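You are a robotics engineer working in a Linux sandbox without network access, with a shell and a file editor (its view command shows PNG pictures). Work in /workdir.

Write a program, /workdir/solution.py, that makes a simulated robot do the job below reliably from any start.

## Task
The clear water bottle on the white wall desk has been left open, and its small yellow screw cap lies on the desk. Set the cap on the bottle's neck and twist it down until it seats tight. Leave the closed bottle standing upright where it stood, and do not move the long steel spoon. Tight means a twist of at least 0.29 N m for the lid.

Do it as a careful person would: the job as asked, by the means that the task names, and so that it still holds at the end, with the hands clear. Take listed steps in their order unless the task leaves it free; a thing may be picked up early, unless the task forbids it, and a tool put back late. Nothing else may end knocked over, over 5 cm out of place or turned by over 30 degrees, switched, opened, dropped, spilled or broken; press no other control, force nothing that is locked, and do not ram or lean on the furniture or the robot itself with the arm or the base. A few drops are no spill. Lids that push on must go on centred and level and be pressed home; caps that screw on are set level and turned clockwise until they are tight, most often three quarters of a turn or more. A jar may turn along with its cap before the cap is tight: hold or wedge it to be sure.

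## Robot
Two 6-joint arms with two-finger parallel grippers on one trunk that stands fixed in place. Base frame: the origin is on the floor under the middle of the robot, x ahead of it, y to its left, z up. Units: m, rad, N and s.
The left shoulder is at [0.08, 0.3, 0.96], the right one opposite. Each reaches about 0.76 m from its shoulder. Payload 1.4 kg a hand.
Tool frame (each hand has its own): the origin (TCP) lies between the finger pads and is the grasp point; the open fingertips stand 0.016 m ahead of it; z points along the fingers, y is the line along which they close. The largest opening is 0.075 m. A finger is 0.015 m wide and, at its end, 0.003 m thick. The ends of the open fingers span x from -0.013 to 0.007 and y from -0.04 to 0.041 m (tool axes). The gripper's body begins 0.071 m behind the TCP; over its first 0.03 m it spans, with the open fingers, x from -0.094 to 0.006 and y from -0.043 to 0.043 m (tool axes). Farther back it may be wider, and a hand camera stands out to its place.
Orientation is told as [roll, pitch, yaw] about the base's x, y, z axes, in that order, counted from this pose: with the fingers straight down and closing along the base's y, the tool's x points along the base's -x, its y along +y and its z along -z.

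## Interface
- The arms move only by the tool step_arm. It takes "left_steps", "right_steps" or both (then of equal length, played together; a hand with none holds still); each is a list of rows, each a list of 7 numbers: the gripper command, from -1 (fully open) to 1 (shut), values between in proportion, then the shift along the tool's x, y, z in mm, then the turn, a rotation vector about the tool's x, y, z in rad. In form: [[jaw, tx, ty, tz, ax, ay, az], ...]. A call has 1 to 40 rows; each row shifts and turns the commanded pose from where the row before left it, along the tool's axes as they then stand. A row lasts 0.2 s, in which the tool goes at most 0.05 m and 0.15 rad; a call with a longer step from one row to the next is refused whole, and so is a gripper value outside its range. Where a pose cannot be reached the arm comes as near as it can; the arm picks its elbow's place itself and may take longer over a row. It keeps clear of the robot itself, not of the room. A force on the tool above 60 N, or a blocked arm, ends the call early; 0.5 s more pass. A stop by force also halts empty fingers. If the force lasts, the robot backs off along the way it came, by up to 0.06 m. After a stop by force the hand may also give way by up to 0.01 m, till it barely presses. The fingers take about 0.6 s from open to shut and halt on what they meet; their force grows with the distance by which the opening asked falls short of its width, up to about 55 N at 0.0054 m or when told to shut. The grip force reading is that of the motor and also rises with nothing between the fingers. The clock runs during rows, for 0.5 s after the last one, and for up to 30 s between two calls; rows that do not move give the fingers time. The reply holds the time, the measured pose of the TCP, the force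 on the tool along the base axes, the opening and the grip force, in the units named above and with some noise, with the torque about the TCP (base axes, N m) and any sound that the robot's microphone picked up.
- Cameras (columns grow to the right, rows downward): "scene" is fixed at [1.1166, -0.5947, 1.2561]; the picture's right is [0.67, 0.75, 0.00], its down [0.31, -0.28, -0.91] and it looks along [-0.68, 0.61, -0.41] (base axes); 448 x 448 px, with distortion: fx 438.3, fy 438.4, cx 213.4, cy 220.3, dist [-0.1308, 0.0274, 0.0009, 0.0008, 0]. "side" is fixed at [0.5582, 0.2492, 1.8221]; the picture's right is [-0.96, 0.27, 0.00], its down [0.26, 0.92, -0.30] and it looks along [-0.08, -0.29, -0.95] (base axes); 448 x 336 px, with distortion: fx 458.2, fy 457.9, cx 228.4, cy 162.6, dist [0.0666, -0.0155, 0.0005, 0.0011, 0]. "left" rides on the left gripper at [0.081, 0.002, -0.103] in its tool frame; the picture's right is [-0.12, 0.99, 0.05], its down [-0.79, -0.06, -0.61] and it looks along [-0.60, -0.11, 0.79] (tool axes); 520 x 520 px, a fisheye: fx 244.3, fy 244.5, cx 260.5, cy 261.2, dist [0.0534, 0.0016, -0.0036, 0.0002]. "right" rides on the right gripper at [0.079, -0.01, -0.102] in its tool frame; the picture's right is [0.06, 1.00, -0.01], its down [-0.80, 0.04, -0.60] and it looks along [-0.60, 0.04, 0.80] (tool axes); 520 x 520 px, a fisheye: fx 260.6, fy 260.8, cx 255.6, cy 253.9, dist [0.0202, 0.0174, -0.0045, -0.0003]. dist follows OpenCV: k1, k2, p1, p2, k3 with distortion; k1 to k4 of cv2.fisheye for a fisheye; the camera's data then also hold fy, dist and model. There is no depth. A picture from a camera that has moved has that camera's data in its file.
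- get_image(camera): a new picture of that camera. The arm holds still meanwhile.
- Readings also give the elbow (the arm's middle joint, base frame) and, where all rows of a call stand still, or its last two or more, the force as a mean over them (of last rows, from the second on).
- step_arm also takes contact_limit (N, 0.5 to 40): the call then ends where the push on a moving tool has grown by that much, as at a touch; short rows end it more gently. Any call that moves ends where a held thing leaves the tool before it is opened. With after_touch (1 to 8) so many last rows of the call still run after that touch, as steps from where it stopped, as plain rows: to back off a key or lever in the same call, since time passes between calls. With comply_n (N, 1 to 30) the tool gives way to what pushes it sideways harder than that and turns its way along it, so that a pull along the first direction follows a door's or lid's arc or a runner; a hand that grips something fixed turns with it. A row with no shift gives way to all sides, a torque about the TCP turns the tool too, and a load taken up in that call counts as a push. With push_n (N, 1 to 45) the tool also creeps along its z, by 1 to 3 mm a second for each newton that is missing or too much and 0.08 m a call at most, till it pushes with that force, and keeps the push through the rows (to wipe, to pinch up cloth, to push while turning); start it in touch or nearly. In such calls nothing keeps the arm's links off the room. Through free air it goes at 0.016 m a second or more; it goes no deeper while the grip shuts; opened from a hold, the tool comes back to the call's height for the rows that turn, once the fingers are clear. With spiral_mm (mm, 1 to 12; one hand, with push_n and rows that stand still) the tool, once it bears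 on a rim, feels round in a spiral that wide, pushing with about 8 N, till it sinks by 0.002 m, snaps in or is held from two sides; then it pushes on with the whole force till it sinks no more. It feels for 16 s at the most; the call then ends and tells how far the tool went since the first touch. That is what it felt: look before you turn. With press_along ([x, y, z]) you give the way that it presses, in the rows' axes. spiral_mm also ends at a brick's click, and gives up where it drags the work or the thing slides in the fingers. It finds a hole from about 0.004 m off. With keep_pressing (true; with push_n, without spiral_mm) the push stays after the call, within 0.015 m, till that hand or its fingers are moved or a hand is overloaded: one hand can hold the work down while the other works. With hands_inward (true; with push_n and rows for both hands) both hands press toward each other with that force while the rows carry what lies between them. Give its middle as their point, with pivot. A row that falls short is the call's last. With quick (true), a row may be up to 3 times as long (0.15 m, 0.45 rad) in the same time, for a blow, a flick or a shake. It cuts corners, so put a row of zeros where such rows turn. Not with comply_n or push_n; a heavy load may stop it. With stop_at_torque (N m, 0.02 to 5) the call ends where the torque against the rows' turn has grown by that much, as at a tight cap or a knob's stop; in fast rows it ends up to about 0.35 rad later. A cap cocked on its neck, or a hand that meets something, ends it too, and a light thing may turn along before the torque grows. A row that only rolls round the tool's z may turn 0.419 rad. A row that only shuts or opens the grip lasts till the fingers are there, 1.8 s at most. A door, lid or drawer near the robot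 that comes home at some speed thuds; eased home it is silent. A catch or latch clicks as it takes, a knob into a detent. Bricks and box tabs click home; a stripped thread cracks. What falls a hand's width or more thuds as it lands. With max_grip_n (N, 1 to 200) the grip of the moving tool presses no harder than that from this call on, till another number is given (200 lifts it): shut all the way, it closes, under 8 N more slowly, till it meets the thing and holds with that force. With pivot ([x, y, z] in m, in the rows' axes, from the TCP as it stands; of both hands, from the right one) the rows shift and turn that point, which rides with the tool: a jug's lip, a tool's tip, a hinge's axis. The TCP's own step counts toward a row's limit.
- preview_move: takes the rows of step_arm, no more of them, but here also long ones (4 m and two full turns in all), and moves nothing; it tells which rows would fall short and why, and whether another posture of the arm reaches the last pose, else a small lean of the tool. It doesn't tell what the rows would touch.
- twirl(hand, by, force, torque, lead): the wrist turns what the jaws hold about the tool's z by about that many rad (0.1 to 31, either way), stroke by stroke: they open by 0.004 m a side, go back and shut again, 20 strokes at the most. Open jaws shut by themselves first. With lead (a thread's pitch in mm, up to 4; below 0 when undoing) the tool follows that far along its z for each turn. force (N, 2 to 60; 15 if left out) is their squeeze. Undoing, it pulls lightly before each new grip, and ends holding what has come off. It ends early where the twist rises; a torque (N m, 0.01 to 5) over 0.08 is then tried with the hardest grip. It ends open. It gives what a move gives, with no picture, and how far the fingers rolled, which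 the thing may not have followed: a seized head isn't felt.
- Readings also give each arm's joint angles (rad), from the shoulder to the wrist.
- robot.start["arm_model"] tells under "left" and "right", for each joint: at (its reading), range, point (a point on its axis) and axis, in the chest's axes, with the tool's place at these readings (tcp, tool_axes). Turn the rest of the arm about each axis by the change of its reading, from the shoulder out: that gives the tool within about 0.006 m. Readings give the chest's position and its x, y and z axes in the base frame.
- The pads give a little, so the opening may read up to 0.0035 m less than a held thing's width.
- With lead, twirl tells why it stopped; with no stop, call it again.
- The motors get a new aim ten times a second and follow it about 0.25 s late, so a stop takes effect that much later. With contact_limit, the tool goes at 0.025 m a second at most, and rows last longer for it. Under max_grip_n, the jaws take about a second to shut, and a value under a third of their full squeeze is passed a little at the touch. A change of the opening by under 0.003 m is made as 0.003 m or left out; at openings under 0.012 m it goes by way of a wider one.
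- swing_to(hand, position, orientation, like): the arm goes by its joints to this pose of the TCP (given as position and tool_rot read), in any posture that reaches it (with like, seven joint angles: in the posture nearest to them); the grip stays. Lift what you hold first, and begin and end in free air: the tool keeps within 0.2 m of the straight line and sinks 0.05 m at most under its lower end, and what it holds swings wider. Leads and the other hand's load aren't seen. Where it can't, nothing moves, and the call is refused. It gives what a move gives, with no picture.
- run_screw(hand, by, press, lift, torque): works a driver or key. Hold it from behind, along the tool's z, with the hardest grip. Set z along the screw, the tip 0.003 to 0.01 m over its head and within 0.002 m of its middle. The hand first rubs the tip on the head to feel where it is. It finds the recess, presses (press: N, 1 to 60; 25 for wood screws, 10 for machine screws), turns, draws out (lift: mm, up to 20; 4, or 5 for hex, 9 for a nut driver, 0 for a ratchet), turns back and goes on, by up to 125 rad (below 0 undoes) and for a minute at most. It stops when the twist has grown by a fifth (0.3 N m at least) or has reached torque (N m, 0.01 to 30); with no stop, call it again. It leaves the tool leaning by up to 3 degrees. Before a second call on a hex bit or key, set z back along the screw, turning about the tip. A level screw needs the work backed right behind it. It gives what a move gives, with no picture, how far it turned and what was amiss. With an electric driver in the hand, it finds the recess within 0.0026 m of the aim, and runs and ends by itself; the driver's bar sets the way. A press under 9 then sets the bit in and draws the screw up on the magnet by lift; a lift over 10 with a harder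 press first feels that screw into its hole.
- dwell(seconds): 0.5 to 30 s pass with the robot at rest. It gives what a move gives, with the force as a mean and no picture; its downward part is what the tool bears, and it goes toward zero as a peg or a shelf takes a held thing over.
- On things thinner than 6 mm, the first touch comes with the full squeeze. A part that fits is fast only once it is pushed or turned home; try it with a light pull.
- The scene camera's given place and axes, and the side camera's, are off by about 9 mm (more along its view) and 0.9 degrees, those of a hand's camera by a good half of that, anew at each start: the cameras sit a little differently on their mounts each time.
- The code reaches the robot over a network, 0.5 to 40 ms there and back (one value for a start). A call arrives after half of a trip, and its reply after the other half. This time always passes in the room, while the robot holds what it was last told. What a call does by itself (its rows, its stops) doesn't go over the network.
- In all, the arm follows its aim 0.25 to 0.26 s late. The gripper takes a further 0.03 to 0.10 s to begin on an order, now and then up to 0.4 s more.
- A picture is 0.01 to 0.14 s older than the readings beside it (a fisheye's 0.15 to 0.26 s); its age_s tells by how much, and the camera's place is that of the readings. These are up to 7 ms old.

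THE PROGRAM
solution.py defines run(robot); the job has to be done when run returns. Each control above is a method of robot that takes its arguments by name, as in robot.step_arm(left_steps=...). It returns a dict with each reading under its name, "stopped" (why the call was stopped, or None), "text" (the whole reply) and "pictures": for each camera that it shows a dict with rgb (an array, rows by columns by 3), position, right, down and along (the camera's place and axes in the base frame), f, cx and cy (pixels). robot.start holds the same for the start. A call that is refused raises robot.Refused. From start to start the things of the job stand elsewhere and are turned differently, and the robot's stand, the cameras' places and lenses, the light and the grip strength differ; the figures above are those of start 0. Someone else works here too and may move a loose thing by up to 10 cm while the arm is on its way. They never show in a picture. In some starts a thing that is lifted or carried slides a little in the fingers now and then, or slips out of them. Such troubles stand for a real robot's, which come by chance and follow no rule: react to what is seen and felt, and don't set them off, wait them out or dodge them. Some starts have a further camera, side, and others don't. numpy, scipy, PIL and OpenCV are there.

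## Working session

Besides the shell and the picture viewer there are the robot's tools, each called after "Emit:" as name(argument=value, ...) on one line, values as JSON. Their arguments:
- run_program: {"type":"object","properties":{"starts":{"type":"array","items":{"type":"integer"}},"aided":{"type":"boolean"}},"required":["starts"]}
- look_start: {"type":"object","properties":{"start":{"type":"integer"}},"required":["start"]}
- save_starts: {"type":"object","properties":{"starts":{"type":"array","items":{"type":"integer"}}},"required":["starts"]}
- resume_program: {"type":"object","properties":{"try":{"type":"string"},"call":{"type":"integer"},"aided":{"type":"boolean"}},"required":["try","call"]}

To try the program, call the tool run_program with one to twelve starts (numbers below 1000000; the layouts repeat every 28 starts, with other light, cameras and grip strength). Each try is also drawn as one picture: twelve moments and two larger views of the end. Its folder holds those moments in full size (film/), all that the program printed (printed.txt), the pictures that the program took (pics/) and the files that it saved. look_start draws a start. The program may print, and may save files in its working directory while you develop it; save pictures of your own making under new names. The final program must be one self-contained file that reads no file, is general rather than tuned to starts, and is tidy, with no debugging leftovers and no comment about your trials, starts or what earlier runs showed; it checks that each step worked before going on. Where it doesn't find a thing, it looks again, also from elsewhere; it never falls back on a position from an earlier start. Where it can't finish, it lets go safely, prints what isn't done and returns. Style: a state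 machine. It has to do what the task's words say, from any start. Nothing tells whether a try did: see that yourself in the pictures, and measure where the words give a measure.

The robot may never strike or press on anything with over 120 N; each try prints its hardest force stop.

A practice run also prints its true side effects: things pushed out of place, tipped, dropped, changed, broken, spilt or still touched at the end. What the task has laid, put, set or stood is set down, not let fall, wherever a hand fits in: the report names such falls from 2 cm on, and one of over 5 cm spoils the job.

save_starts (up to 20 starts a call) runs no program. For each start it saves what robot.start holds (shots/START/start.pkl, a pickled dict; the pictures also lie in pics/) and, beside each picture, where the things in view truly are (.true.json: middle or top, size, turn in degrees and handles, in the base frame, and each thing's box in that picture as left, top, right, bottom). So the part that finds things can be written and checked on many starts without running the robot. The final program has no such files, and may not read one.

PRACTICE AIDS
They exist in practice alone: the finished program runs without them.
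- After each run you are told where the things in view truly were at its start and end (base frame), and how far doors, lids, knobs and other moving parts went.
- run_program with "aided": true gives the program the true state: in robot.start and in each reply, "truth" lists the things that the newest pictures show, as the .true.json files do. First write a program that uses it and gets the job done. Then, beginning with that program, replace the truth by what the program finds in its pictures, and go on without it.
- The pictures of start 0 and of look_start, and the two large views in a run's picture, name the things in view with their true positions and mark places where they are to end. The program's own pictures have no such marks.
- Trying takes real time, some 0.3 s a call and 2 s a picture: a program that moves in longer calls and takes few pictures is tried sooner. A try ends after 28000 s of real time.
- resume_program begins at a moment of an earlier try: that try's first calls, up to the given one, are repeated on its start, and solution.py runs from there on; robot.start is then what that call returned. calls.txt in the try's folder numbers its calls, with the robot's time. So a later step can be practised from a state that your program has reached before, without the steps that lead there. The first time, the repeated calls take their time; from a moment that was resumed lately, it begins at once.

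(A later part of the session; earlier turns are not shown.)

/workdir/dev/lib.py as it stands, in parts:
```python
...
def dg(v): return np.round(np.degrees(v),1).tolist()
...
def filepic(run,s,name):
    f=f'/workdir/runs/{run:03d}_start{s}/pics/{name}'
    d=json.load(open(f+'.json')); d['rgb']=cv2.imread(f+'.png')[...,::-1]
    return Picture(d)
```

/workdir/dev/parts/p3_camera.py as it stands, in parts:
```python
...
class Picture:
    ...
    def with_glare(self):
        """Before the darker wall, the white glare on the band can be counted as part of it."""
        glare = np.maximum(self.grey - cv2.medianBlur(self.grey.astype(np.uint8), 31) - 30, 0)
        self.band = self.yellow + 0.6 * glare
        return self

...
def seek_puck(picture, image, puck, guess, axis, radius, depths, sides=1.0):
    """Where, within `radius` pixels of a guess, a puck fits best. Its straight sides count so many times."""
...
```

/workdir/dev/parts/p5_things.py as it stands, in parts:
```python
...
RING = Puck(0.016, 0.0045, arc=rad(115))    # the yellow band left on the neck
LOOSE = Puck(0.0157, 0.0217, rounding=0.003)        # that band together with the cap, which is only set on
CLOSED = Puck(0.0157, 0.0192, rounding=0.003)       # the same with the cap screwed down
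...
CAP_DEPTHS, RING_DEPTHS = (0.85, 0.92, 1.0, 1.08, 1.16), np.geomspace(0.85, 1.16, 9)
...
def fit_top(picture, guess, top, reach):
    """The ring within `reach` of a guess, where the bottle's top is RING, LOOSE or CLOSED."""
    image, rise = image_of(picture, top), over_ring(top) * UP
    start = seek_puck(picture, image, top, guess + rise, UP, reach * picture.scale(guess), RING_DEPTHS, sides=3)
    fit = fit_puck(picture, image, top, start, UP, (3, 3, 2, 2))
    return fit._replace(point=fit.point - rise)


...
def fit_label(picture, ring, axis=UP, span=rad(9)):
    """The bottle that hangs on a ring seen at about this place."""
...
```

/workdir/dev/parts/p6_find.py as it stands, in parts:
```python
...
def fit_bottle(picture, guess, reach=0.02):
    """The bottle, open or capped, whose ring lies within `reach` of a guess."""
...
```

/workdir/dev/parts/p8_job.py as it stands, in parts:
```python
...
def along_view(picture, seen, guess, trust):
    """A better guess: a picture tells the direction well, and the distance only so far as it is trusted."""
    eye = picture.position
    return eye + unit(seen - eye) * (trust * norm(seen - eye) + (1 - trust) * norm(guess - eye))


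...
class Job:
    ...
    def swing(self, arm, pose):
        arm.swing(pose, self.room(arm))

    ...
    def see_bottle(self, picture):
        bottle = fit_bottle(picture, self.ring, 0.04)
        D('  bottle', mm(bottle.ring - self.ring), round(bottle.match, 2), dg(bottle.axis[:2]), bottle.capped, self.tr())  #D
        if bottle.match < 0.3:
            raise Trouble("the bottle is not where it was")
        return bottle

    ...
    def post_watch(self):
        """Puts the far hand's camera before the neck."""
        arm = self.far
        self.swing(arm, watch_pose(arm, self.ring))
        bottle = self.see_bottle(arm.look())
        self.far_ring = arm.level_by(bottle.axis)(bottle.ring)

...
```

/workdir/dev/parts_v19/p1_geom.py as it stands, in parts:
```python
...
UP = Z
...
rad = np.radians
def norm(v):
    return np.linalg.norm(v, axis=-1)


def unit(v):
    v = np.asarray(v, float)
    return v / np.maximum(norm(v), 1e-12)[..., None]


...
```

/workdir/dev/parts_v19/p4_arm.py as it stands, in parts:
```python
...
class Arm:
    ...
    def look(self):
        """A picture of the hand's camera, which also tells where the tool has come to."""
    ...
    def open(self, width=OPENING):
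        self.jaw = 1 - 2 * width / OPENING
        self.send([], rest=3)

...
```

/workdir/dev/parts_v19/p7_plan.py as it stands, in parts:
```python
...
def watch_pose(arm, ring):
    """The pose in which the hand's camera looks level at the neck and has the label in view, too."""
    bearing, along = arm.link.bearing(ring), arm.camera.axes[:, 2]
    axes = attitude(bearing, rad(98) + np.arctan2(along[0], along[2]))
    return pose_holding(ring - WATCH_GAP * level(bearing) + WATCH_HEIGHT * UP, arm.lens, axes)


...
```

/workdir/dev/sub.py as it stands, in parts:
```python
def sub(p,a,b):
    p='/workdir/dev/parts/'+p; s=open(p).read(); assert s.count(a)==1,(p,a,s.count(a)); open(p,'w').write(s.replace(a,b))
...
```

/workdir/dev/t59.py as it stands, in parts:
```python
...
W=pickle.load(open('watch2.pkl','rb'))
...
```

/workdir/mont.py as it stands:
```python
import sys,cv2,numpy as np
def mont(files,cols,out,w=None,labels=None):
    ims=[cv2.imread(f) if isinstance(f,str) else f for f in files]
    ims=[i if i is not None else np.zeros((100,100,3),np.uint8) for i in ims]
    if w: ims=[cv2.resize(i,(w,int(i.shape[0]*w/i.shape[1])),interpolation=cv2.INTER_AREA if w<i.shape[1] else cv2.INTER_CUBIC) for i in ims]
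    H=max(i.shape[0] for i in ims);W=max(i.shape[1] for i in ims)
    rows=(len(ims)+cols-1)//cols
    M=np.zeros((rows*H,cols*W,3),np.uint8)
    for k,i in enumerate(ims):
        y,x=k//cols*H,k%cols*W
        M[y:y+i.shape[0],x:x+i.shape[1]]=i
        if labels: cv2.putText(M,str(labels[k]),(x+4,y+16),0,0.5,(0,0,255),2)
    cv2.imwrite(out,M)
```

```bash
cd /workdir; cat dev/parts/p6_find.py dev/parts/p7_plan.py; cat dev/t59.py dev/t60.py dev/t61.py; diff -r dev/parts dev/parts_v19
```

```text
# ------------------------------------------------------------ finding things

WORKING_HEIGHTS = 0.8, 1.1      # where the arms can work on a neck
CELL = 0.005
CELLS = np.stack(np.meshgrid(*[np.arange(-70, 71) * CELL] * 2, [0.0], indexing="ij"), -1)[:, :, 0]


def yellow_rays(picture, count):
    """Toward the spots that stand out most in yellow."""
    tint = picture.yellow / (blur(picture.grey, 1.5) + 60)
    lift = np.max([blur(tint, size) - blur(tint, 2.5 * size) for size in (1.5, 3, 6, 12)], axis=0)
    rows, columns = np.nonzero((lift == ndimage.maximum_filter(lift, 9)) & (lift > 0.03))
    pixels = np.stack([columns, rows], -1)[np.argsort(-lift[rows, columns])].astype(float)
    pixels = pixels[picture.shows(pixels)][:count]
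    return picture.rays(pixels) if len(pixels) else []


def fit_bottle(picture, guess, reach=0.02):
    """The bottle, open or capped, whose ring lies within `reach` of a guess."""
    fits = {top: fit_top(picture, guess, top, reach) for top in (RING, LOOSE, CLOSED)}
    top = LOOSE if fits[LOOSE].share > fits[CLOSED].share + 0.05 else CLOSED
    if fits[top].share < max(0.66, 0.8 * fits[RING].share):
        top = RING
    bottle = fit_label(picture, fits[top].point)
    fit = fit_puck(picture, image_of(picture, top), top, bottle.at(over_ring(top)), bottle.axis, (2, 2), depth=0.001)
    bottle = fit_label(picture, fit.point - over_ring(top) * bottle.axis)
    return bottle._replace(match=bottle.match * min(1.0, fit.share / 0.8), capped=top != RING)


def at_working_height(points):
    return (points[..., 2] > WORKING_HEIGHTS[0]) & (points[..., 2] < WORKING_HEIGHTS[1])


def find_bottle(picture):
    """The bottle anywhere in a picture, or None."""
    steps = np.linspace(-rad(8), rad(8), 7)
    tilts = np.array([[a, b, 0] for a in steps for b in steps])
    guesses = []
    for ray in yellow_rays(picture, 18):
        rings = picture.position + np.geomspace(0.1, 0.9, 45)[:, None] * ray
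        rings = np.repeat(rings[at_working_height(rings)], len(tilts), 0)
        if len(rings):
            match = label_match(picture, rings, UP, np.resize(tilts, rings.shape))
            guesses.append((match.max(), rings[match.argmax()]))
    guesses.sort(key=lambda guess: -guess[0])
    bottles = [fit_bottle(picture, ring) for _, ring in guesses[:5]]
    bottles = [bottle for bottle in bottles
               if bottle.match > 0.48 and at_working_height(bottle.ring) and norm(bottle.ring - picture.position) < 0.8]
    return max(bottles, key=lambda bottle: bottle.match, default=None)


def find_cap(picture, bottle):
    """The middle of the cap, which lies on the desk beside the bottle, or None."""
    foot, axis = bottle.at(FOOT), bottle.axis
    best, found = 0.0, None
    for ray in yellow_rays(picture, 8):
        distance = ((foot - picture.position) @ axis + CAP.height / 2) / min(ray @ axis, -1e-3)
        guess = picture.position + distance * ray
        if distance > 0 and norm(guess - foot) < 0.5 and norm(np.cross(bottle.ring - guess, ray)) > 0.025:
            cap = fit_cap(picture, guess, [12], axis, distance_known=False)
            fits = abs(np.log(norm(cap.point - picture.position) / distance)) < 0.2
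            inside = yellowness(picture, CAP, cap.point)
            if fits and cap.share > 0.7 and inside > 55 and cap.share * inside > best:
                ray = unit(cap.point - picture.position)
                best, found = cap.share * inside, picture.position + distance * ray
    return found


def bare_desk(picture, bottle, cap):
    """Which of the CELLS round the bottle's foot show bare desk."""
    foot = bottle.at(FOOT)
    points = foot + CELLS @ tipping(bottle.axis).T
    pixels = picture.project(points)
    colours = sample(np.log(blur(picture.rgb, 1.2) + 20), pixels)
    changes = norm(np.concatenate(np.gradient(colours, axis=(0, 1)), -1))
    spine = picture.project(bottle.at(np.linspace(FOOT, MOUTH, 20)[:, None]))
    hidden = norm(pixels[:, :, None] - spine).min(-1) < 1.2 * BODY_RADIUS * picture.scale(bottle.at(LABEL_TOP))
    plain = ndimage.binary_opening(picture.shows(pixels) & ~hidden & (changes < 0.08), iterations=3)
    patches = ndimage.label(plain)[0]
    beside = np.bincount(patches[plain & (norm(CELLS) < 0.08)], minlength=1)
    bare = np.isin(patches, np.flatnonzero(beside > 30)) | (norm(CELLS) < 0.05)
    return bare if cap is None else bare | (norm(points - cap) < 0.045)


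class Sighting(NamedTuple):
    bottle: Bottle
    distance: float
    aside: np.ndarray       # where the cap lies from the ring, or None
    bare: np.ndarray


def sight(picture):
    """What a picture shows of the bottle and round it, or None."""
    bottle = find_bottle(picture)
    if bottle is None:
        return None
    cap = find_cap(picture, bottle)
    aside = None if cap is None else (cap - bottle.ring) @ tipping(bottle.axis)
    return Sighting(bottle, norm(bottle.ring - picture.position), aside, bare_desk(picture, bottle, cap))


# ----------------------------------------------------------------- planning

CAP_LEANS = rad([38, 34, 42, 30, 26, 45, 48])
STANDOFF = 0.09                             # where the hand waits before the cap
NECK_GRIP, NECK_HEIGHT = np.array([-0.002, 0, 0.008]), 0.004
HOLD_LEANS, HOLD_HEIGHT, HOLD_GAPS = rad([76, 74, 72, 70]), -0.108, (0.11, 0.06, 0.025, 0)
WATCH_GAP, WATCH_HEIGHT = 0.24, 0.03        # of the watching camera, from the ring
LIFT, HOP = 0.016, 0.02                     # of the carried bottle
BOTTLE_HEIGHTS = np.linspace(FOOT, 0.015, 15)
BOTTLE_RADII = np.interp(BOTTLE_HEIGHTS, [WATER, -0.01], [BODY_RADIUS + 0.002, RING.radius + 0.002])


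def cap_grip(lean, above=0.002):
    """The place of the cap's middle in the hand when the fingertips end so far above its lower rim."""
    return np.array([0.005, 0, 0.016]) + attitude(0, lean).T @ [0.001, 0, CAP.height / 2 - above]


def room_round(ring):
    return Room(ring + BOTTLE_HEIGHTS[:, None] * UP, BOTTLE_RADII, ring[2] + FOOT)


def headings(near, far, ring):
    """The turning hand's headings beside the holding one: at a stroke's start, when it seats, at the end."""
    return np.sort(far.link.bearing(ring) - near.side * rad([58, 88, 112]))[::-1]


def hold_pose(arm, ring, lean, gap):
    return pose_holding(ring + HOLD_HEIGHT * UP, gap * Z, attitude(arm.link.bearing(ring), lean))


def workable(near, far, ring, lean):
    """Whether one hand can hold a bottle that stands here and the other turn its cap."""
    first, middle, last = headings(near, far, ring)
    beyond = ring + 0.006 * level(near.link.bearing(ring))
    turning = [pose_holding(beyond + height * UP, cap_grip(lean) + gap * Z, attitude(heading, lean))
               for heading, height, gap in ((last, 0.018, 0), (first, 0.018, 0), (middle, 0.04, 0),
                                            (middle, 0.04, 0.05))]
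    holding = hold_pose(far, ring, HOLD_LEANS[0], -0.0185), hold_pose(far, ring, HOLD_LEANS[-1], HOLD_GAPS[0])
    return far.reaches(*holding) and near.reaches(*turning)


def watch_pose(arm, ring):
    """The pose in which the hand's camera looks level at the neck and has the label in view, too."""
    bearing, along = arm.link.bearing(ring), arm.camera.axes[:, 2]
    axes = attitude(bearing, rad(98) + np.arctan2(along[0], along[2]))
    return pose_holding(ring - WATCH_GAP * level(bearing) + WATCH_HEIGHT * UP, arm.lens, axes)


def cap_approaches(arm, cap, leans=CAP_LEANS):
    """Headings and leans with which the arm gets to the cap, the handiest first, and the room that they take."""
    for swerve in rad([0, -12, 12, -24, 24, -36, 36, -48, 48]):
        for lean in leans:
            heading = arm.link.bearing(cap) + swerve
            poses = [pose_holding(cap, cap_grip(lean) + gap * Z, attitude(heading, lean))
                     for gap in np.linspace(0, STANDOFF, 4)]
            camera_clear = poses[0].place(arm.lens)[2] > cap[2] + 0.016
            if camera_clear and arm.reaches(*poses, poses[0].shifted(0.008 * level(arm.link.bearing(cap)))):
                yield heading, lean, arm.balls([arm.solve(pose)[0] for pose in poses])


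def free_radius(bare):
    """For each of the CELLS: how far round it the desk is bare."""
    return ndimage.distance_transform_edt(np.pad(ndimage.binary_closing(bare, iterations=2), 1))[1:-1, 1:-1] * CELL


def plan_work(near, far, ring, cap, bare):
    """The nearest place for the bottle that lets the work be done, and the heading and lean for the cap."""
    approaches, free = list(cap_approaches(near, cap)), free_radius(bare)
    offsets = CELLS[::2, ::2][((free > 0.065) & (norm(CELLS) > 0.03))[::2, ::2]]
    for offset in [np.zeros(3), *offsets[np.argsort(norm(offsets))]]:
        way, slack = np.linspace(0, 1, 20)[:, None] * offset, 0.015 * offset.any()
        if slack and ndimage.map_coordinates(free, (way - CELLS[0, 0])[:, :2].T / CELL, order=0).min() < 0.02:
            continue
        to_cap = norm((ring + way - cap)[:, :2])
        if to_cap.min() < min(0.065, to_cap[0]):
            continue
        room, leans = room_round(ring + offset)._replace(floor=0.0), {}
        for heading, lean, balls in approaches:
            if room.clearance(balls).min() > CLEARANCE + slack:
                if lean not in leans:
                    leans[lean] = workable(near, far, ring + offset + slack * X, lean)
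                if leans[lean]:
                    return ring + offset, heading, lean
    raise Trouble("there is no place where both hands can work on the bottle")


def plan_rest(arm, ring, cap, bare, lean):
    """The bare spot nearest to where the cap lay at which the arm can lay it down, and the heading for that."""
    spots = ring * [1, 1, 0] + cap * UP + CELLS[::3, ::3][(free_radius(bare) > 0.04)[::3, ::3]]
    room = room_round(ring)._replace(floor=0.0)
    for spot in spots[np.argsort(norm(spots - cap))]:
        for heading, _, balls in cap_approaches(arm, spot, [lean]):
            if room.clearance(balls).min() > CLEARANCE:
                return spot, heading
    raise Trouble("there is no place to lay the cap down")


def least_lean(arm, poses_at, least):
    """The smallest lean with which the arm reaches all of `poses_at(lean)`."""
    for lean in np.arange(least, rad(80), rad(2)):
        if arm.reaches(*poses_at(lean)):
            return lean
    raise Trouble(f"the bottle is out of the {arm.name} arm's reach")
from lib import *
import lib
if not os.path.exists('watch2.pkl'):
    W={}
    for d in sorted(glob.glob('/workdir/runs/0*_start*')):
        run=int(d.split('/')[-1][:3]); s=int(d.split('_start')[1].split('_')[0])
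        if run<14 or run in(26,) or s in(174,217): continue
        far='left' if s%28==24 else 'right'
        fs=sorted(glob.glob(d+f'/pics/*_{far}.json'),key=lambda f:int(f.split('/')[-1].split('_')[0]))
        L=[f.split('/')[-1][:-5] for f in fs for j in [json.load(open(f))] if -0.1<j['along'][2]<0.35 and 0.92<j['position'][2]<1.02]
        if L: W[run,s]=L
    pickle.dump(W,open('watch2.pkl','wb'))
W=pickle.load(open('watch2.pkl','rb'))
def glare(P,w=31,t=30):
    return np.maximum(P.grey-cv2.medianBlur(P.grey.astype(np.uint8),w)-t,0)
if __name__=='__main__':
  R=[];K=[]
  for (run,s),L in W.items():
    P=filepic(run,s,L[0]); a=P.axes[:,2]; y=P.yellow.copy(); G=glare(P)
    g=P.position+0.24*unit(a*[1,1,0])-0.02*UP
    P.yellow=y+G; g=along_view(P,fit_top(P,g,RING,0.05).point,g,0)
    row=[]
    for k in (0,0.6,1.0,1.5):
        P.yellow=y+k*G; f=fit_top(P,g,RING,0.01); b=fit_bottle(P,g,0.01)
        row.append([1000*norm(f.point-P.position),f.share,1000*norm(b.ring-P.position),b.match,b.capped,*P.project(f.point)])
    R.append(row);K.append((run,s))
  R=np.array(R); pickle.dump((K,R),open('t59.pkl','wb'))
  for i in range(4):
    r=R[:,i]; d=r[:,0]-R[:,2,2]; du=r[:,5]-R[:,2,5]
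    print(i,'size dist - label dist',np.percentile(d,[0,5,50,95,100]).round(0),'share',np.percentile(r[:,1],[0,5,50]).round(2),'match',np.percentile(r[:,3],[0,2,5,20,50]).round(2),'capped',r[:,4].sum(),'du',np.percentile(du,[0,5,50,95,100]).round(1),'dv',np.percentile(r[:,6]-R[:,2,6],[0,50,100]).round(1))
  print([(K[i],R[i,2,3].round(2).item()) for i in np.argsort(R[:,2,3])[:8]])
from t59 import *
import inspect
src=open('parts/p5_things.py').read(); src=src[src.index('def label_match'):src.index('class Bottle')]
exec(src.replace('def label_match','def marks_of').replace('np.mean([np.tanh(mark).mean(1) for mark in marks], axis=0)','[np.tanh(mark).mean() for mark in marks]'))
R=[];K=[];B=[]
for (run,s),L in W.items():
    P=filepic(run,s,L[0]); a=P.axes[:,2]; y=P.yellow.copy(); G=glare(P)
    g=P.position+0.24*unit(a*[1,1,0])-0.02*UP
    P.yellow=y+0.6*G; f=fit_top(P,g,RING,0.05); b=fit_label(P,f.point)
    f2=fit_puck(P,P.yellow,RING,b.ring,b.axis,(2,2),depth=0.001); b=fit_label(P,f2.point)
    R.append([1000*norm(f.point-P.position),f.share,f2.share,1000*norm(b.ring-P.position),b.match,*marks_of(P,b.ring[None],b.axis,np.zeros((1,3))),*dg(b.axis[:2])]);K.append((run,s));B.append(b)
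R=np.array(R); print(np.percentile(R,[0,2,5,20,50,100],axis=0).round(2))
ims=[];lab=[]
for i in [*np.argsort(R[:,4])[:5],K.index((33,542679))]:
    print(K[i],R[i].round(2)); P=filepic(*K[i],W[K[i]][0]); im=big(P,1.6); draw(P,bottle_pts(B[i]),im,1.6)
    ims.append(crop(im,P.project(B[i].at(-0.07))*1.6,260,400)); lab.append(K[i])
mont(ims,6,'/workdir/m1.png',labels=lab)
import os; os.environ['OMP_NUM_THREADS']=os.environ['OPENBLAS_NUM_THREADS']='1'
from lib import *
import final_v19 as O
cv2.setNumThreads(1)
J=sorted((int(d.split('/')[-1][:3]),int(d.split('_start')[1])) for d in glob.glob('/workdir/runs/0*_start*') if os.path.exists(d+'/part0000.pkl') and d.split('/')[-1][1:3] in ('16','17','18','28'))
R={'near':[],'far':[]}
for run,s in J:
    near='right' if s%28==24 else 'left'; fr=None
    for n,(tag,c,P,T,rep) in enumerate(calibrated(logs(run,s)[s])):
        if tag not in('bring_cap','seat_cap'): continue
        if c!=near: P.with_glare()
        if c==near:
            lean=np.arccos(-T.axes[2,2]); cap=fit_cap(P,T.place(cap_grip(lean)),(6,16))
            if fr is None: ring=O.fit_ring(P,cap.point-0.04*UP+0.05*T.axes[:,2],cap,30).point; rr=30
            else: rr=12
            g=ring; o,w=O.fit_ring(P,ring,cap,rr),fit_ring(P,ring,cap,rr); ring=along_view(P,o.point,ring,0.5); off=cap.point-ring
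        elif fr is None:
            fr=fit_bottle(P,P.position+0.24*unit(P.axes[:,2]*[1,1,0])-0.02*UP,0.05).ring; continue
        else:
            fc=fit_cap(P,fr+off,(1,4,8,16)); o,w=O.fit_ring(P,fr,fc,5),fit_ring(P,fr,fc,5); g=fr
        ray=unit(g-P.position); side=unit(np.cross(ray,UP)); e=along_view(P,w.point,g,0)-along_view(P,o.point,g,0)
        R['near' if c==near else 'far'].append([1000*e@side,1000*e@np.cross(side,ray),1000*(w.point-o.point)@ray,o.share,w.share,run,s,n])
for k,r in R.items():
    r=np.array(r); print(k,len(r)); print(np.percentile(r[:,:5],[0,2,10,50,90,98,100],axis=0).round(2)); print(r[np.argsort(-norm(r[:,:2]))[:6]].round(2))
diff -r dev/parts/p3_camera.py dev/parts_v19/p3_camera.py
21,27d20
<         self.band = self.yellow                                 # where the neck's yellow band is sought
< 
<     def with_glare(self):
<         """Before the darker wall, the white glare on the band can be counted as part of it."""
<         glare = np.maximum(self.grey - cv2.medianBlur(self.grey.astype(np.uint8), 31) - 30, 0)
<         self.band = self.yellow + 0.6 * glare
<         return self
diff -r dev/parts/p5_things.py dev/parts_v19/p5_things.py
13,14c13
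< # the distances at which they are sought, as shares of the guessed one
< CAP_DEPTHS, RING_DEPTHS = (0.85, 0.92, 1.0, 1.08, 1.16), np.geomspace(0.85, 1.16, 9)
---
> DEPTHS = 0.85, 0.92, 1.0, 1.08, 1.16
25c24
<     depths, depth = ((1.0,), 0.0005) if distance_known else (CAP_DEPTHS, 0.02)
---
>     depths, depth = ((1.0,), 0.0005) if distance_known else (DEPTHS, 0.02)
38,42d36
< def image_of(picture, top):
<     """Glare on the bare neck must not pass for a cap."""
<     return picture.band if top == RING else picture.yellow
< 
< 
45,47c39,41
<     image, rise = image_of(picture, top), over_ring(top) * UP
<     start = seek_puck(picture, image, top, guess + rise, UP, reach * picture.scale(guess), RING_DEPTHS, sides=3)
<     fit = fit_puck(picture, image, top, start, UP, (3, 3, 2, 2))
---
>     rise, depths = over_ring(top) * UP, np.geomspace(DEPTHS[0], DEPTHS[-1], 9)
>     start = seek_puck(picture, picture.yellow, top, guess + rise, UP, reach * picture.scale(guess), depths, sides=3)
>     fit = fit_puck(picture, picture.yellow, top, start, UP, (3, 3, 2, 2))
55c49
<     image = cv2.fillConvexPoly(picture.band.copy(), hull, 0)
---
>     image = cv2.fillConvexPoly(picture.yellow.copy(), hull, 0)
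57c51
<         puck, depths, depth, sides = RING._replace(arc=rad(80)), (1.0,), 1e-5, 1
---
>         puck, depths, depth = RING._replace(arc=rad(80)), (1.0,), 1e-5
59,60c53,54
<         puck, depths, depth, sides = RING, RING_DEPTHS, 0.02, 3
<     start = seek_puck(picture, image, RING, guess, UP, radius, depths, sides)
---
>         puck, depths, depth = RING, DEPTHS, 0.02
>     start = seek_puck(picture, image, RING, guess, UP, radius, depths)
diff -r dev/parts/p6_find.py dev/parts_v19/p6_find.py
27c27
<     fit = fit_puck(picture, image_of(picture, top), top, bottle.at(over_ring(top)), bottle.axis, (2, 2), depth=0.001)
---
>     fit = fit_puck(picture, picture.yellow, top, bottle.at(over_ring(top)), bottle.axis, (2, 2), depth=0.001)
diff -r dev/parts/p8_job.py dev/parts_v19/p8_job.py
186c186
<         second = self.far.look().with_glare()
---
>         second = self.far.look()
```

```bash
cd /workdir; cat dev/parts/p1_geom.py dev/parts/p2_link.py dev/parts/p4_arm.py; cat dev/sub.py; cat dev/lib.py
```

```text
# ---------------------------------------------------------------- geometry

X, Y, Z = np.eye(3)
UP = Z
TOOL_DOWN = np.diag([-1.0, 1.0, -1.0])
rad = np.radians


def norm(v):
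    return np.linalg.norm(v, axis=-1)


def unit(v):
    v = np.asarray(v, float)
    return v / np.maximum(norm(v), 1e-12)[..., None]


def turn(vector):
    return Rotation.from_rotvec(vector).as_matrix()


def spin(axis, angles):
    return turn(np.multiply.outer(angles, axis))


def turn_of(matrix):
    return Rotation.from_matrix(matrix).as_rotvec()


def tipping(axis):
    """The least rotation that takes the base's z to `axis`."""
    cross = np.cross(UP, axis)
    return turn(unit(cross) * np.arctan2(norm(cross), axis[2]))


def level(heading):
    heading = np.asarray(heading, float)
    return np.stack([np.cos(heading), np.sin(heading), 0 * heading], -1)


def attitude(heading, lean):
    """Tool axes whose fingers close level and lean from straight down toward `heading`."""
    return spin(Z, heading) @ spin(Y, -lean) @ TOOL_DOWN


class Pose(NamedTuple):
    position: np.ndarray
    axes: np.ndarray

    def place(self, local):
        return self.position + np.asarray(local) @ self.axes.T

    def local(self, point):
        return (np.asarray(point) - self.position) @ self.axes

    def shifted(self, by):
        return Pose(self.position + by, self.axes)

    def turned(self, vector, about):
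        rotation = turn(vector)
        return Pose(about + rotation @ (self.position - about), rotation @ self.axes)


def pose_holding(point, local, axes):
    """The pose with these axes that has its own point `local` at `point`."""
    return Pose(point - axes @ np.asarray(local), axes)


def rows_between(start, end, step, swing):
    return max(norm(end.position - start.position) / step, norm(turn_of(end.axes @ start.axes.T)) / swing)


def eased(rows):
    """Shares of a way that takes so many rows at full speed, with a gentle start and end."""
    paces = [0.5] + [1.0] * int(np.ceil(max(rows - 1.4, 0))) + [0.6, 0.3] if rows > 0.5 else [1.0]
    return np.cumsum(paces) / np.sum(paces)


def straight_path(start, end, step=0.02, swing=0.08):
    shift, rotation = end.position - start.position, turn_of(end.axes @ start.axes.T)
    return [Pose(start.position + shift * t, turn(rotation * t) @ start.axes)
            for t in eased(rows_between(start, end, step, swing))]


# -------------------------------------------------------------- kinematics

class Linkage:
    """Closed-form kinematics of one arm.

    A posture is: the heading of the arm's plane, the bends of shoulder, elbow
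    and wrist in that plane (upward), the wrist's yaw and the hand's roll.
    """

    def __init__(self, model, chest):
        point, axis = np.array(model["point"]) + chest, np.array(model["axis"])
        at, limits = np.array(model["at"]), np.array(model["range"])
        axes = Rotation.from_matrix(np.array(model["tool_axes"]).T).as_matrix()
        wrist = point[6] + axis[6] * ((point[5] - point[6]) @ axis[6])
        links = np.diff([point[1], point[3], point[4], wrist], axis=0)
        self.base = np.array([*point[0, :2], point[1, 2]])
        self.offset = norm(point[1] - self.base)
        self.lengths = norm(links)
        self.wrist = (wrist - model["tcp"] - chest) @ axes
        rises = np.arctan2(links[:, 2], links @ np.cross(axis[1], UP))
        bends = -np.diff([0.0, *rises])
        self.bend_limits = limits[[1, 3, 4]] + (bends - at[[1, 3, 4]])[:, None]
        self.yaw_limit = np.ptp(limits[5]) / 2
        self.roll_limit = np.ptp(limits[6]) / 2

    def bearing(self, point):
        return np.arctan2(point[1] - self.base[1], point[0] - self.base[0])

    def distance(self, point):
        return norm((point - self.base)[..., :2])

    def solve(self, pose):
        """The posture for a pose, and the angle it has to spare (below 0: out of reach)."""
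        wrist = pose.place(self.wrist)
        heading = self.bearing(wrist)
        out, across = level(heading), level(heading + np.pi / 2)
        finger = pose.axes[:, 2]
        yaw = np.arcsin(np.clip(finger @ across, -1, 1))
        third = np.arctan2(finger[2], finger @ out)
        side = np.cos(yaw) * across - np.sin(yaw) * (np.cos(third) * out + np.sin(third) * UP)
        roll = np.arctan2(-side @ pose.axes[:, 0], side @ pose.axes[:, 1])
        upper, fore, link = self.lengths
        r = self.distance(wrist) - self.offset - link * np.cos(third)
        z = wrist[2] - self.base[2] - link * np.sin(third)
        stretch = (r * r + z * z - upper ** 2 - fore ** 2) / (2 * upper * fore)
        bend = np.arccos(np.clip(stretch, -1, 1))
        first = np.arctan2(z, r) + np.arctan2(fore * np.sin(bend), upper + fore * np.cos(bend))
        bends = np.array([-first, bend, first - bend - third])
        spare = min((bends - self.bend_limits[:, 0]).min(), (self.bend_limits[:, 1] - bends).min(),
                    self.yaw_limit - abs(yaw), self.roll_limit - abs(roll), 4 * (1 - stretch))
        return np.array([heading, *-bends, yaw, roll]), spare

    def frames(self, postures):
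        """The places of elbow, pitch joint and TCP, and the tool's axes."""
        heading, bends, yaw, roll = postures[:, 0], postures[:, 1:4], postures[:, 4], postures[:, 5]
        out, rises = level(heading)[:, None], np.cumsum(bends, 1)[..., None]
        links = self.lengths[:, None] * (np.cos(rises) * out + np.sin(rises) * UP)
        elbow, pitch, wrist = np.moveaxis(self.base + self.offset * out + np.cumsum(links, 1), 1, 0)
        axes = attitude(heading, bends.sum(1) + np.pi / 2) @ spin(X, -yaw) @ spin(Z, -roll)
        return elbow, pitch, wrist - axes @ self.wrist, axes

    def pose(self, posture):
        _, _, position, axes = self.frames(posture[None])
        return Pose(position[0], axes[0])

    def slopes(self, posture, local=(0, 0, 0)):
        """How far each joint moves the hand's point `local`, per rad."""
        _, _, positions, axes = self.frames(posture + 1e-4 * np.eye(7, 6))
        places = positions + axes @ local
        return (places[:6] - places[6]) * 1e4

    def limited(self, posture):
        bends = np.clip(-posture[1:4], *self.bend_limits.T)
        return np.array([posture[0], *-bends, *posture[4:]])

    def allows(self, postures):
        """Whether postures keep off the joints' ends, with the elbow up."""
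        bends = -postures[..., 1:4]
        inside = (bends > self.bend_limits[:, 0]) & (bends < self.bend_limits[:, 1])
        return (inside.all(-1) & (bends[..., 1] > 0.1) & (np.abs(postures[..., 4]) < 0.8 * self.yaw_limit)
                & (np.abs(postures[..., 5]) < self.roll_limit))


# -------------------------------------------------------------------- arms

OPENING = 0.075
HEADING, SHOULDER, ELBOW, PITCH = range(4)
# about how far friction lets each joint trail, when it falls and when it rises
TRAIL = rad([[-0.15, -0.68, -0.3, -0.4, -0.2, -0.25], [0.15, 0.55, 0.5, 0.3, 0.2, 0.22]])
STIFFNESS = np.array([80, 80, 80, 10, 10, 14])      # N m per rad
# balls that cover fingers, gripper, wrist and camera: x, y, z (tool axes) and radius
HAND_BALLS = np.array([[-0.003, 0.04, 0.004, 0.014], [-0.003, -0.04, 0.004, 0.014],
                       [-0.015, 0.046, -0.03, 0.022], [-0.015, -0.046, -0.03, 0.022],
                       [-0.035, 0.055, -0.072, 0.034], [-0.035, -0.055, -0.072, 0.034],
                       [-0.044, 0, -0.095, 0.052], [-0.044, 0, -0.166, 0.042], [-0.1, 0, -0.17, 0.042],
                       [0.03, 0, -0.115, 0.018], [0.082, 0, -0.105, 0.024]])
FOREARM = np.linspace(0, 1, 5)
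BALL_RADII = np.array([*HAND_BALLS[:, 3], *np.full(len(FOREARM), 0.05)])
CLEARANCE = 0.02


class Trouble(Exception):
    """A step did not work out."""


class Room(NamedTuple):
    """What an arm keeps off: balls, and a floor."""
    middles: np.ndarray
    radii: np.ndarray
    floor: float

    def clearance(self, balls):
        gaps = (norm(balls[..., None, :] - self.middles) - self.radii).min(-1)
        return (np.minimum(gaps, balls[..., 2] - self.floor) - BALL_RADII).min(-1)


class Arm:
    """One arm with its camera.

    Its commands lead each joint by what friction and load make it trail, and its
    poses are the readings turned by `skew`, so that upright things are seen upright.
    """

    def __init__(self, robot, name):
        self.robot, self.name = robot, name
        self.link = Linkage(robot.start["arm_model"][name], np.array(robot.start["chest position"]))
        self.side = np.sign(self.link.base[1])
        self.skew = np.eye(3)
        self.read(robot.start)
        self.command = self.reading
        self.jaw, self.load = -1.0, 0.0
        self.leads = TRAIL.copy()
        picture = Picture(robot.start["pictures"][name])
        self.camera = Pose(self.reading.local(picture.position), self.reading.axes.T @ picture.axes)
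        self.lens, self.edges = self.camera.position, []
        self.calibrate(picture)

    def calibrate(self, picture):
        """Finds where the camera truly sits in the hand, from its first few pictures of the open fingers."""
        if len(self.edges) < 4 and self.jaw == -1:
            self.edges.append(edges_of(picture))
            self.lens = self.camera.position + mount_error(picture, self.reading, sum(self.edges))

    def read(self, reply):
        value = lambda key: np.array(reply[f"{self.name}_{key}"], float)
        axes = Rotation.from_euler("xyz", value("tool_rot")).as_matrix() @ TOOL_DOWN
        self.reading = Pose(value("position"), axes)
        self.force, self.moment = value("contact_force"), value("moment")
        self.width = float(value("width"))

    @property
    def pose(self):
        return Pose(self.reading.position, self.skew @ self.reading.axes)

    @property
    def posture(self):
        return self.link.solve(self.reading)[0]

    @property
    def aim(self):
        """The commanded posture."""
        return self.link.solve(self.command)[0]

    def sag(self, posture):
        """How far each joint gives under a newton in the fingers."""
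        return self.link.slopes(posture)[:, 2] / STIFFNESS

    def solve(self, pose):
        return self.link.solve(Pose(pose.position, self.skew.T @ pose.axes))

    def reaches(self, *poses):
        return all(self.solve(pose)[1] > 0.12 for pose in poses)

    def balls(self, postures):
        elbow, pitch, position, axes = self.link.frames(np.reshape(postures, (-1, 6)))
        hand = position[:, None] + HAND_BALLS[:, :3] @ (self.skew @ axes).transpose(0, 2, 1)
        forearm = pitch[:, None] + FOREARM[:, None] * (elbow - pitch)[:, None]
        return np.concatenate([hand, forearm], 1).reshape(*np.shape(postures)[:-1], -1, 3)

    def look(self):
        """A picture of the hand's camera, which also tells where the tool has come to."""
        picture = Picture(self.robot.get_image(camera=self.name)["pictures"][self.name])
        self.reading = pose_holding(picture.position, self.camera.position, picture.axes @ self.camera.axes.T)
        self.calibrate(picture)
        picture.position = self.pose.place(self.lens)
        picture.axes = self.skew @ picture.axes
        return picture

    def level_by(self, axis):
        """Takes an axis in the last picture for upright. Gives what becomes of that picture's points."""
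        rotation, about = tipping(axis).T, self.reading.position
        self.skew = rotation @ self.skew
        return lambda point: about + rotation @ (point - about)

    def send(self, commands, rest=0, **options):
        """Runs through commanded poses, a row for each, and rests for some rows."""
        poses = [self.command, *commands]
        rows = [[self.jaw, *(1000 * a.local(b.position)).tolist(), *turn_of(a.axes.T @ b.axes).tolist()]
                for a, b in zip(poses, poses[1:])]
        rows += [[self.jaw, 0, 0, 0, 0, 0, 0]] * rest
        for first in range(0, len(rows), 40):
            try:
                reply = self.robot.step_arm(**{f"{self.name}_steps": rows[first:first + 40]}, **options)
            except self.robot.Refused as refusal:
                raise Trouble(f"a move of the {self.name} arm was refused: {refusal}")
            self.read(reply)
            if reply["stopped"] or "out of reach" in reply["text"]:
                self.anchor(reply)
                raise Trouble(f"the {self.name} arm was stopped: {reply['stopped'] or 'out of reach'}")
            self.command = poses[min(first + 40, len(commands))]

    def anchor(self, reply):
        """After a stop the commanded pose is unknown: this sets it to where the hand has come."""
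        self.command, self.load = self.reading, 0.0
        position, orientation, like = (reply[f"{self.name}_{key}"] for key in ("position", "tool_rot", "joint angles"))
        try:
            self.read(self.robot.swing_to(hand=self.name, position=position, orientation=orientation, like=like))
        except self.robot.Refused:
            pass

    def ramp(self, aim, rows=3, rest=1):
        start, aim = self.aim, self.link.limited(aim)
        self.send([self.link.pose(start + share * (aim - start)) for share in eased(rows)], rest)

    def drive(self, postures, rest=2, free=True):
        """Takes the joints along a way. After a move through free air it learns how far they trail."""
        joints, reached, aim = np.arange(6), self.posture, self.aim
        moved, rising, commands = np.zeros(6, bool), np.zeros(6, int), []
        for posture in postures:
            moving = np.abs(posture - reached) > rad(0.05)
            rising = np.where(moving, posture > reached, rising)
            reached = np.where(moving, posture, reached)
            aim = np.where(moving, posture + self.leads[rising, joints] + self.load * self.sag(posture), aim)
            moved |= moving
            commands.append(self.link.pose(self.link.limited(aim)))
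        self.send(commands, rest)
        if free:
            self.leads[rising, joints] += 0.3 * moved * (reached - self.posture)
            self.leads = np.clip(self.leads, TRAIL - rad(0.5), TRAIL + rad(0.5))

    def follow(self, path, **options):
        postures, spares = zip(*map(self.solve, path))
        if min(spares) < -0.03:
            raise Trouble(f"the {self.name} arm cannot reach {path[-1].position.round(2)}")
        self.drive(postures, **options)

    def move(self, target, step=0.012, **options):
        self.follow(straight_path(self.pose, target, step), **options)

    def nudge(self, local, shift, joints, weights=(1, 1, 1), tries=10):
        """Shifts the hand's point `local` a little, by few joints. They stick and slip, so it tries repeatedly."""
        goal, middle = self.pose.place(local) + shift, self.leads.mean(0)
        for _ in range(tries):
            posture, change = self.posture, np.zeros(6)
            slopes = self.link.slopes(posture, local) * weights
            miss = (goal - self.pose.place(local)) * weights
            change[joints] = np.linalg.lstsq(slopes[joints].T, miss, rcond=0.05)[0]
            moving = norm(slopes) * np.abs(change) > 0.0005
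            if not moving.any():
                break
            lead = self.aim - posture
            lead = np.where(moving & ((lead - middle) * change < 0), middle, lead)
            self.ramp(posture + lead + moving * change, max(2, norm(miss) / 0.004))
        D('      nudge', _, mm(goal - self.pose.place(local)))  #D

    def swing(self, target, room):
        """Goes by the joints, which stays within reach, and round what is in the way."""
        start, (end, spare) = self.posture, self.solve(target)
        if spare < 0:
            raise Trouble(f"the {self.name} arm cannot reach {target.position.round(2)}")
        bulges = np.random.default_rng(0).normal(size=(400, 6)) * np.linspace(0, 0.6, 400)[:, None]
        shares = np.linspace(0, 1, 25)[:, None]
        ways = start + shares * (end - start) + np.sin(np.pi * shares) * bulges[:, None]
        balls = self.balls(ways)
        gaps, lengths = room.clearance(balls), norm(np.diff(balls, axis=1)).max(-1)
        wanted = np.minimum(0.06, np.minimum(gaps[0, 0] + 0.3 * shares, gaps[0, -1] + 0.3 * (1 - shares)))[:, 0]
        costs = lengths.sum(1) + 20 * np.maximum(wanted - gaps, 0).max(1)
        usable = gaps.min(1) > min(CLEARANCE, gaps[0, 0], gaps[0, -1]) - 0.005
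        usable &= self.link.allows(ways[:, 4:-2]).all(1)
        if not usable.any():
            raise Trouble(f"the {self.name} arm finds no clear way to {target.position.round(2)}")
        best = np.argmin(np.where(usable, costs, np.inf))
        rows = np.cumsum([0, *np.maximum(lengths[best] / 0.025, np.abs(np.diff(ways[best], axis=0)).sum(1) / 0.11)])
        shares = np.interp(eased(rows[-1]) * rows[-1], rows, shares[:, 0])[:, None]
        self.drive(start + shares * (end - start) + np.sin(np.pi * shares) * bulges[best])

    def bear(self, load):
        """Takes up so many newtons of weight."""
        self.ramp(self.aim + (load - self.load) * self.sag(self.posture), 4, rest=2)
        self.load = load

    def carry(self, target):
        """Moves slowly with a load, and takes up more or less of its weight until the hand is at its height."""
        self.move(target, step=0.006, free=False)
        for _ in range(3):
            short = target.position[2] - self.pose.position[2]
            if abs(short) < 0.005:
                break
            self.bear(self.load + 0.7 * short / (self.sag(self.posture) ** 2 @ STIFFNESS))

    def relax(self):
        """Stops pressing on what the hand touches."""
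        self.ramp(self.posture + self.leads.mean(0), 1)
        self.load = 0.0

    def back_off(self, distance, rise=0.0):
        """Draws the hand back along its fingers, as far as it can up to that distance."""
        for share in (1.0, 0.6, 0.3):
            target = self.pose.shifted(share * (rise * UP - distance * self.pose.axes[:, 2]))
            if self.solve(target)[1] > 0.02:
                return self.move(target)

    def open(self, width=OPENING):
        self.jaw = 1 - 2 * width / OPENING
        self.send([], rest=3)

    def shut(self, force):
        self.jaw = 1.0
        self.send([], rest=2, max_grip_n=force)

    def holds(self, width):
        return self.jaw == 1 and abs(self.width - width) < 0.14 * width
def sub(p,a,b):
    p='/workdir/dev/parts/'+p; s=open(p).read(); assert s.count(a)==1,(p,a,s.count(a)); open(p,'w').write(s.replace(a,b))
def between(p,a,b):
    s=open('/workdir/dev/parts/'+p).read(); i=s.index(a); return s[i:s.index(b,i)]
from util import *
import glob
for _f in sorted(glob.glob('/workdir/dev/parts/p*.py')): exec(compile(open(_f).read(),_f,'exec'))
def draw(P,pts,im,k,col=(0,0,255)):
    for u in P.project(pts).reshape(-1,3-1): cv2.circle(im,tuple(np.round((u+.5)*k-.5).astype(int)),1,col,-1)
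def big(P,k): return cv2.resize(P.rgb[...,::-1].astype(np.uint8),None,fx=k,fy=k,interpolation=cv2.INTER_CUBIC)
def crop(im,c,w,h,flip=True):
    im=cv2.copyMakeBorder(im,h,h,w,w,0); x,y=np.clip(np.round(c).astype(int),0,[im.shape[1]-2*w,im.shape[0]-2*h])
    o=im[y+h-h//2:y+h+h//2,x+w-w//2:x+w+w//2]
    return np.ascontiguousarray(o[::-1,::-1] if flip else o)
def toolpose(rep,h): return Pose(np.array(rep[h+'_position']),Rotation.from_euler('xyz',rep[h+'_tool_rot']).as_matrix()@TOOL_DOWN)
def calibrated(log):
    """yields tag,cam,Picture(calibrated),tool pose,reply"""
    start=log[0]; cal={}
    for tag,c,p,last,rep in pics(log):
        if c not in('left','right'): yield tag,c,Picture(p),None,rep; continue
        if c not in cal:
            P0=Picture(start['pictures'][c]); T0=toolpose(start,c); cal[c]=(P0,T0,mount_error(P0,T0,edges_of(P0)))
        P0,T0,m=cal[c]
        P=Picture(p); T=pose_holding(P.position,T0.local(P0.position),P.axes@P0.axes.T@T0.axes); P.position+=T.axes@m
        yield tag,c,P,T,rep
def true0(log,name):
    for x in log[0].get('truth',[]):
        if x['name']==name: return np.array(x['centre'])
np.set_printoptions(suppress=True,linewidth=200)
def mm(v): return np.round(np.asarray(v)*1000,1).tolist()
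def dg(v): return np.round(np.degrees(v),1).tolist()
def truth0(log,name):
    for rep in [log[0]]+[x[3] for x in log[1]]:
        for x in rep.get('truth',[]):
            if x['name']==name: return np.array(x['centre'])
def bottle_pts(b):
    a=np.linspace(0,2*np.pi,24)[:,None]; e=tipping(b.axis).T
    c=np.cos(a)*e[0]+np.sin(a)*e[1]
    return np.concatenate([b.at(h)+r*c for h,r in ((0,0.016),(WATER,0.031),(LABEL_TOP,0.032),(LABEL_FOOT,0.032),(FOOT,0.032))])
def filepic(run,s,name):
    f=f'/workdir/runs/{run:03d}_start{s}/pics/{name}'
    d=json.load(open(f+'.json')); d['rgb']=cv2.imread(f+'.png')[...,::-1]
    return Picture(d)
```

```bash
cd /workdir/dev; python - <<'E'
from sub import *
sub('p5_things.py',"""        puck, depths, depth, sides = RING._replace(arc=rad(80)), (1.0,), 1e-5, 1
    else:
        puck, depths, depth, sides = RING, RING_DEPTHS, 0.02, 3
    start = seek_puck(picture, image, RING, guess, UP, radius, depths, sides)
""","""        puck, depths, depth = RING._replace(arc=rad(80)), (1.0,), 1e-5
    else:
        puck, depths, depth = RING, RING_DEPTHS, 0.02
    start = seek_puck(picture, image, RING, guess, UP, radius, depths)
""")
sub('p8_job.py',"""        self.swing(arm, watch_pose(arm, self.ring))
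        bottle = self.see_bottle(arm.look())
""","""        self.swing(arm, watch_pose(arm, self.ring))
        bottle = self.see_bottle(arm.look().with_glare())
""")
E
cat > t62.py <<'E'
import os; os.environ['OMP_NUM_THREADS']=os.environ['OPENBLAS_NUM_THREADS']='1'
from t59 import *
cv2.setNumThreads(1)
R=[];K=[]
rng=np.random.default_rng(1)
for (run,s),L in W.items():
    P=filepic(run,s,L[0]).with_glare(); a=P.axes[:,2]
    g=P.position+0.24*unit(a*[1,1,0])-0.02*UP
    g=along_view(P,fit_top(P,g,RING,0.05).point,g,0)+rng.normal(size=3)*0.008
    b=fit_bottle(P,g,0.04)
    f={t:fit_top(P,g,t,0.04) for t in (RING,LOOSE,CLOSED)}
    l=fit_label(P,f[RING].point)
    R.append([b.match,b.capped,1000*norm(b.ring-P.position),1000*norm(f[RING].point-P.position),f[RING].share,f[LOOSE].share,f[CLOSED].share,l.match,*dg(b.axis[:2])]);K.append((run,s))
R=np.array(R); pickle.dump((K,R),open('t62.pkl','wb'))
print(len(R)); print(np.percentile(R,[0,2,5,20,50,95,100],axis=0).round(2))
for i in np.argsort(R[:,0])[:10]: print(K[i],R[i].round(2))
for i in np.flatnonzero(R[:,1]): print('capped',K[i],R[i].round(2))
E
time python t62.py
```

```text
114
[[  0.34   0.   234.36 237.65   0.63   0.23   0.27   0.41  -8.1   -6.3 ]
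 [  0.4    0.   235.69 239.45   0.7    0.31   0.32   0.44  -4.05  -5.39]
 [  0.42   0.   236.51 242.71   0.75   0.34   0.36   0.47  -3.37  -4.4 ]
 [  0.51   0.   241.49 249.22   0.82   0.41   0.42   0.52  -1.84  -3.6 ]
 [  0.58   0.   245.4  252.55   0.89   0.43   0.44   0.6   -0.    -1.9 ]
 [  0.75   0.   252.41 258.87   1.     0.46   0.54   0.74   1.93   0.77]
 [  0.81   0.   256.71 270.     1.     0.56   0.67   0.86   3.4    1.3 ]]
(16, 66) [  0.34   0.   241.66 254.44   0.84   0.44   0.44   0.45   2.4   -0.8 ]
(17, 81) [  0.4    0.   242.51 252.22   0.77   0.23   0.32   0.5   -0.1    0.1 ]
(28, 1426) [  0.4    0.   255.36 255.33   0.84   0.43   0.51   0.64  -0.6    0.9 ]
(22, 187) [  0.41   0.   236.05 245.28   0.84   0.5    0.47   0.41  -1.4   -4.2 ]
(17, 73) [  0.41   0.   247.8  250.42   0.68   0.37   0.41   0.41  -2.4    1.3 ]
(25, 106594) [  0.42   0.   253.36 256.12   0.82   0.42   0.4    0.53  -2.7   -0.9 ]
(33, 939398) [  0.42   0.   256.71 258.63   0.75   0.45   0.47   0.5   -1.5   -0.9 ]
(23, 670864) [  0.45   0.   245.87 259.12   0.96   0.42   0.41   0.71   1.    -2.1 ]
(28, 1422) [  0.46   0.   244.4  252.39   0.74   0.31   0.32   0.52  -2.8   -1.1 ]
(33, 416128) [  0.46   0.   244.25 257.26   0.88   0.44   0.45   0.49   1.9   -0.9 ]
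real	1m26.794s
user	1m26.213s
sys	0m0.170s
```

```bash
cd /workdir/dev; ls ../shots | head -3; sed -n 1,30p t51.py | cut -c1-220; cat util.py | head -40 | cut -c1-200
```

```text
0
1
10
from lib import *
import sys
from multiprocessing import Pool
class FakeRobot:
    def __init__(s,start): s.start=start
BARE=pickle.load(open('bare.pkl','rb')); mode=sys.argv[1]; n=int(sys.argv[2])
def one(s):
    d,T=load(s); r=FakeRobot(d); rng=np.random.default_rng(s)
    L,R=Arm(r,'left'),Arm(r,'right')
    B0=np.array(T['water bottle']['centre'])+UP*0.092
    C0=np.array(T['lid']['centre']) if 'lid' in T else np.array([0.635,0.145,B0[2]-0.192])
    bare0=BARE.get(s,np.ones(CELLS.shape[:2],bool)); free=free_radius(ndimage.binary_fill_holes(bare0)); out=''
    while len(out)<n:
        B,C=B0.copy(),C0.copy(); m=rng.uniform(0.04,0.1)*level(rng.uniform(0,6.28))
        if mode=='cap': C+=m
        if mode=='bottle': B+=m
        if norm((B-C)[:2])<0.06 or min(ndimage.map_coordinates(free,(np.array([B,C])-B0-CELLS[0,0])[:,:2].T/CELL,order=0))<0.045: continue
        N,F=(L,R) if B[1]>0 else (R,L); res='X'
        for k,(N,F) in enumerate(((N,F),(F,N))):
            e=rng.normal(size=3)*[0.004,0.004,0.007]+[0.003,-0.0015*N.side,0.0035]
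            N.skew=tipping(unit([*(rad(2.2)*rng.normal(size=2)+[rad(-1),0]),1])).T; F.skew=np.eye(3); ring=B+e
            try:
                for it in range(4):
                    bare=ndimage.shift(bare0,(B0+e-ring)[:2]/CELL,order=0)|(norm(CELLS)<0.05)
                    W,h,l=plan_work(N,F,ring,C+e+rng.normal(size=3)*[0.003,0.003,0.001],bare)
                    if norm(W-ring)==0: res=str(it) if k==0 else 's'; break
                    ring=W+rng.normal(size=3)*[0.004,0.004,0.002]
            except Trouble: pass
            if res!='X': break
        out+=res
import pickle,json,glob,os,numpy as np,cv2,sys
sys.path.insert(0,'/workdir')
from mont import mont
def load(s):
    d=pickle.load(open(f'/workdir/shots/{s}/start.pkl','rb'))
    T={}
    for f in glob.glob(f'/workdir/shots/{s}/pics/*.true.json'):
        for t in json.load(open(f))['things']: T[t['name']]=t
    return d,T
def project(p,X):
    X=np.asarray(X,float); R=np.array([p['right'],p['down'],p['along']])
    c=(X-np.array(p['position']))@R.T; k=p['dist']
    if p['model']=='fisheye':
        r=np.hypot(c[...,0],c[...,1])+1e-12; t=np.arctan2(r,c[...,2]); t2=t*t
        td=t*(1+t2*(k[0]+t2*(k[1]+t2*(k[2]+t2*k[3]))))
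        x,y=c[...,0]*td/r,c[...,1]*td/r
    else:
        z=np.maximum(c[...,2],1e-3); a,b=c[...,0]/z,c[...,1]/z; r2=a*a+b*b
        g=1+r2*(k[0]+r2*(k[1]+r2*k[4]))
        x=a*g+2*k[2]*a*b+k[3]*(r2+2*a*a); y=b*g+k[2]*(r2+2*b*b)+2*k[3]*a*b
        x=np.where(r2>2,1e3,x)
    return np.stack([p['f']*x+p['cx'],p['fy']*y+p['cy']],-1)
def logs(run,only=None):
    out={}
    for d in glob.glob(f'/workdir/runs/{run:03d}_start*'):
        s=int(d.split('_start')[1].split('_')[0])
        if only is not None and s not in np.atleast_1d(only): continue
        if os.path.exists(d+'/log.pkl'): out[s]=pickle.load(open(d+'/log.pkl','rb'))
        elif os.path.exists(d+'/part0000.pkl'):
            parts=[pickle.load(open(f,'rb')) for f in sorted(glob.glob(d+'/part*.pkl'))]
            out[s]=(parts[0][0],[x for p in parts for x in p[1]])
    return dict(sorted(out.items()))
def pics(log):
    start,L=log; last=start
    for tag,name,kw,rep in L:
        if name=='get_image': yield tag,kw['camera'],rep['pictures'][kw['camera']],last,rep
        elif 'left_position' in rep: last=rep
```

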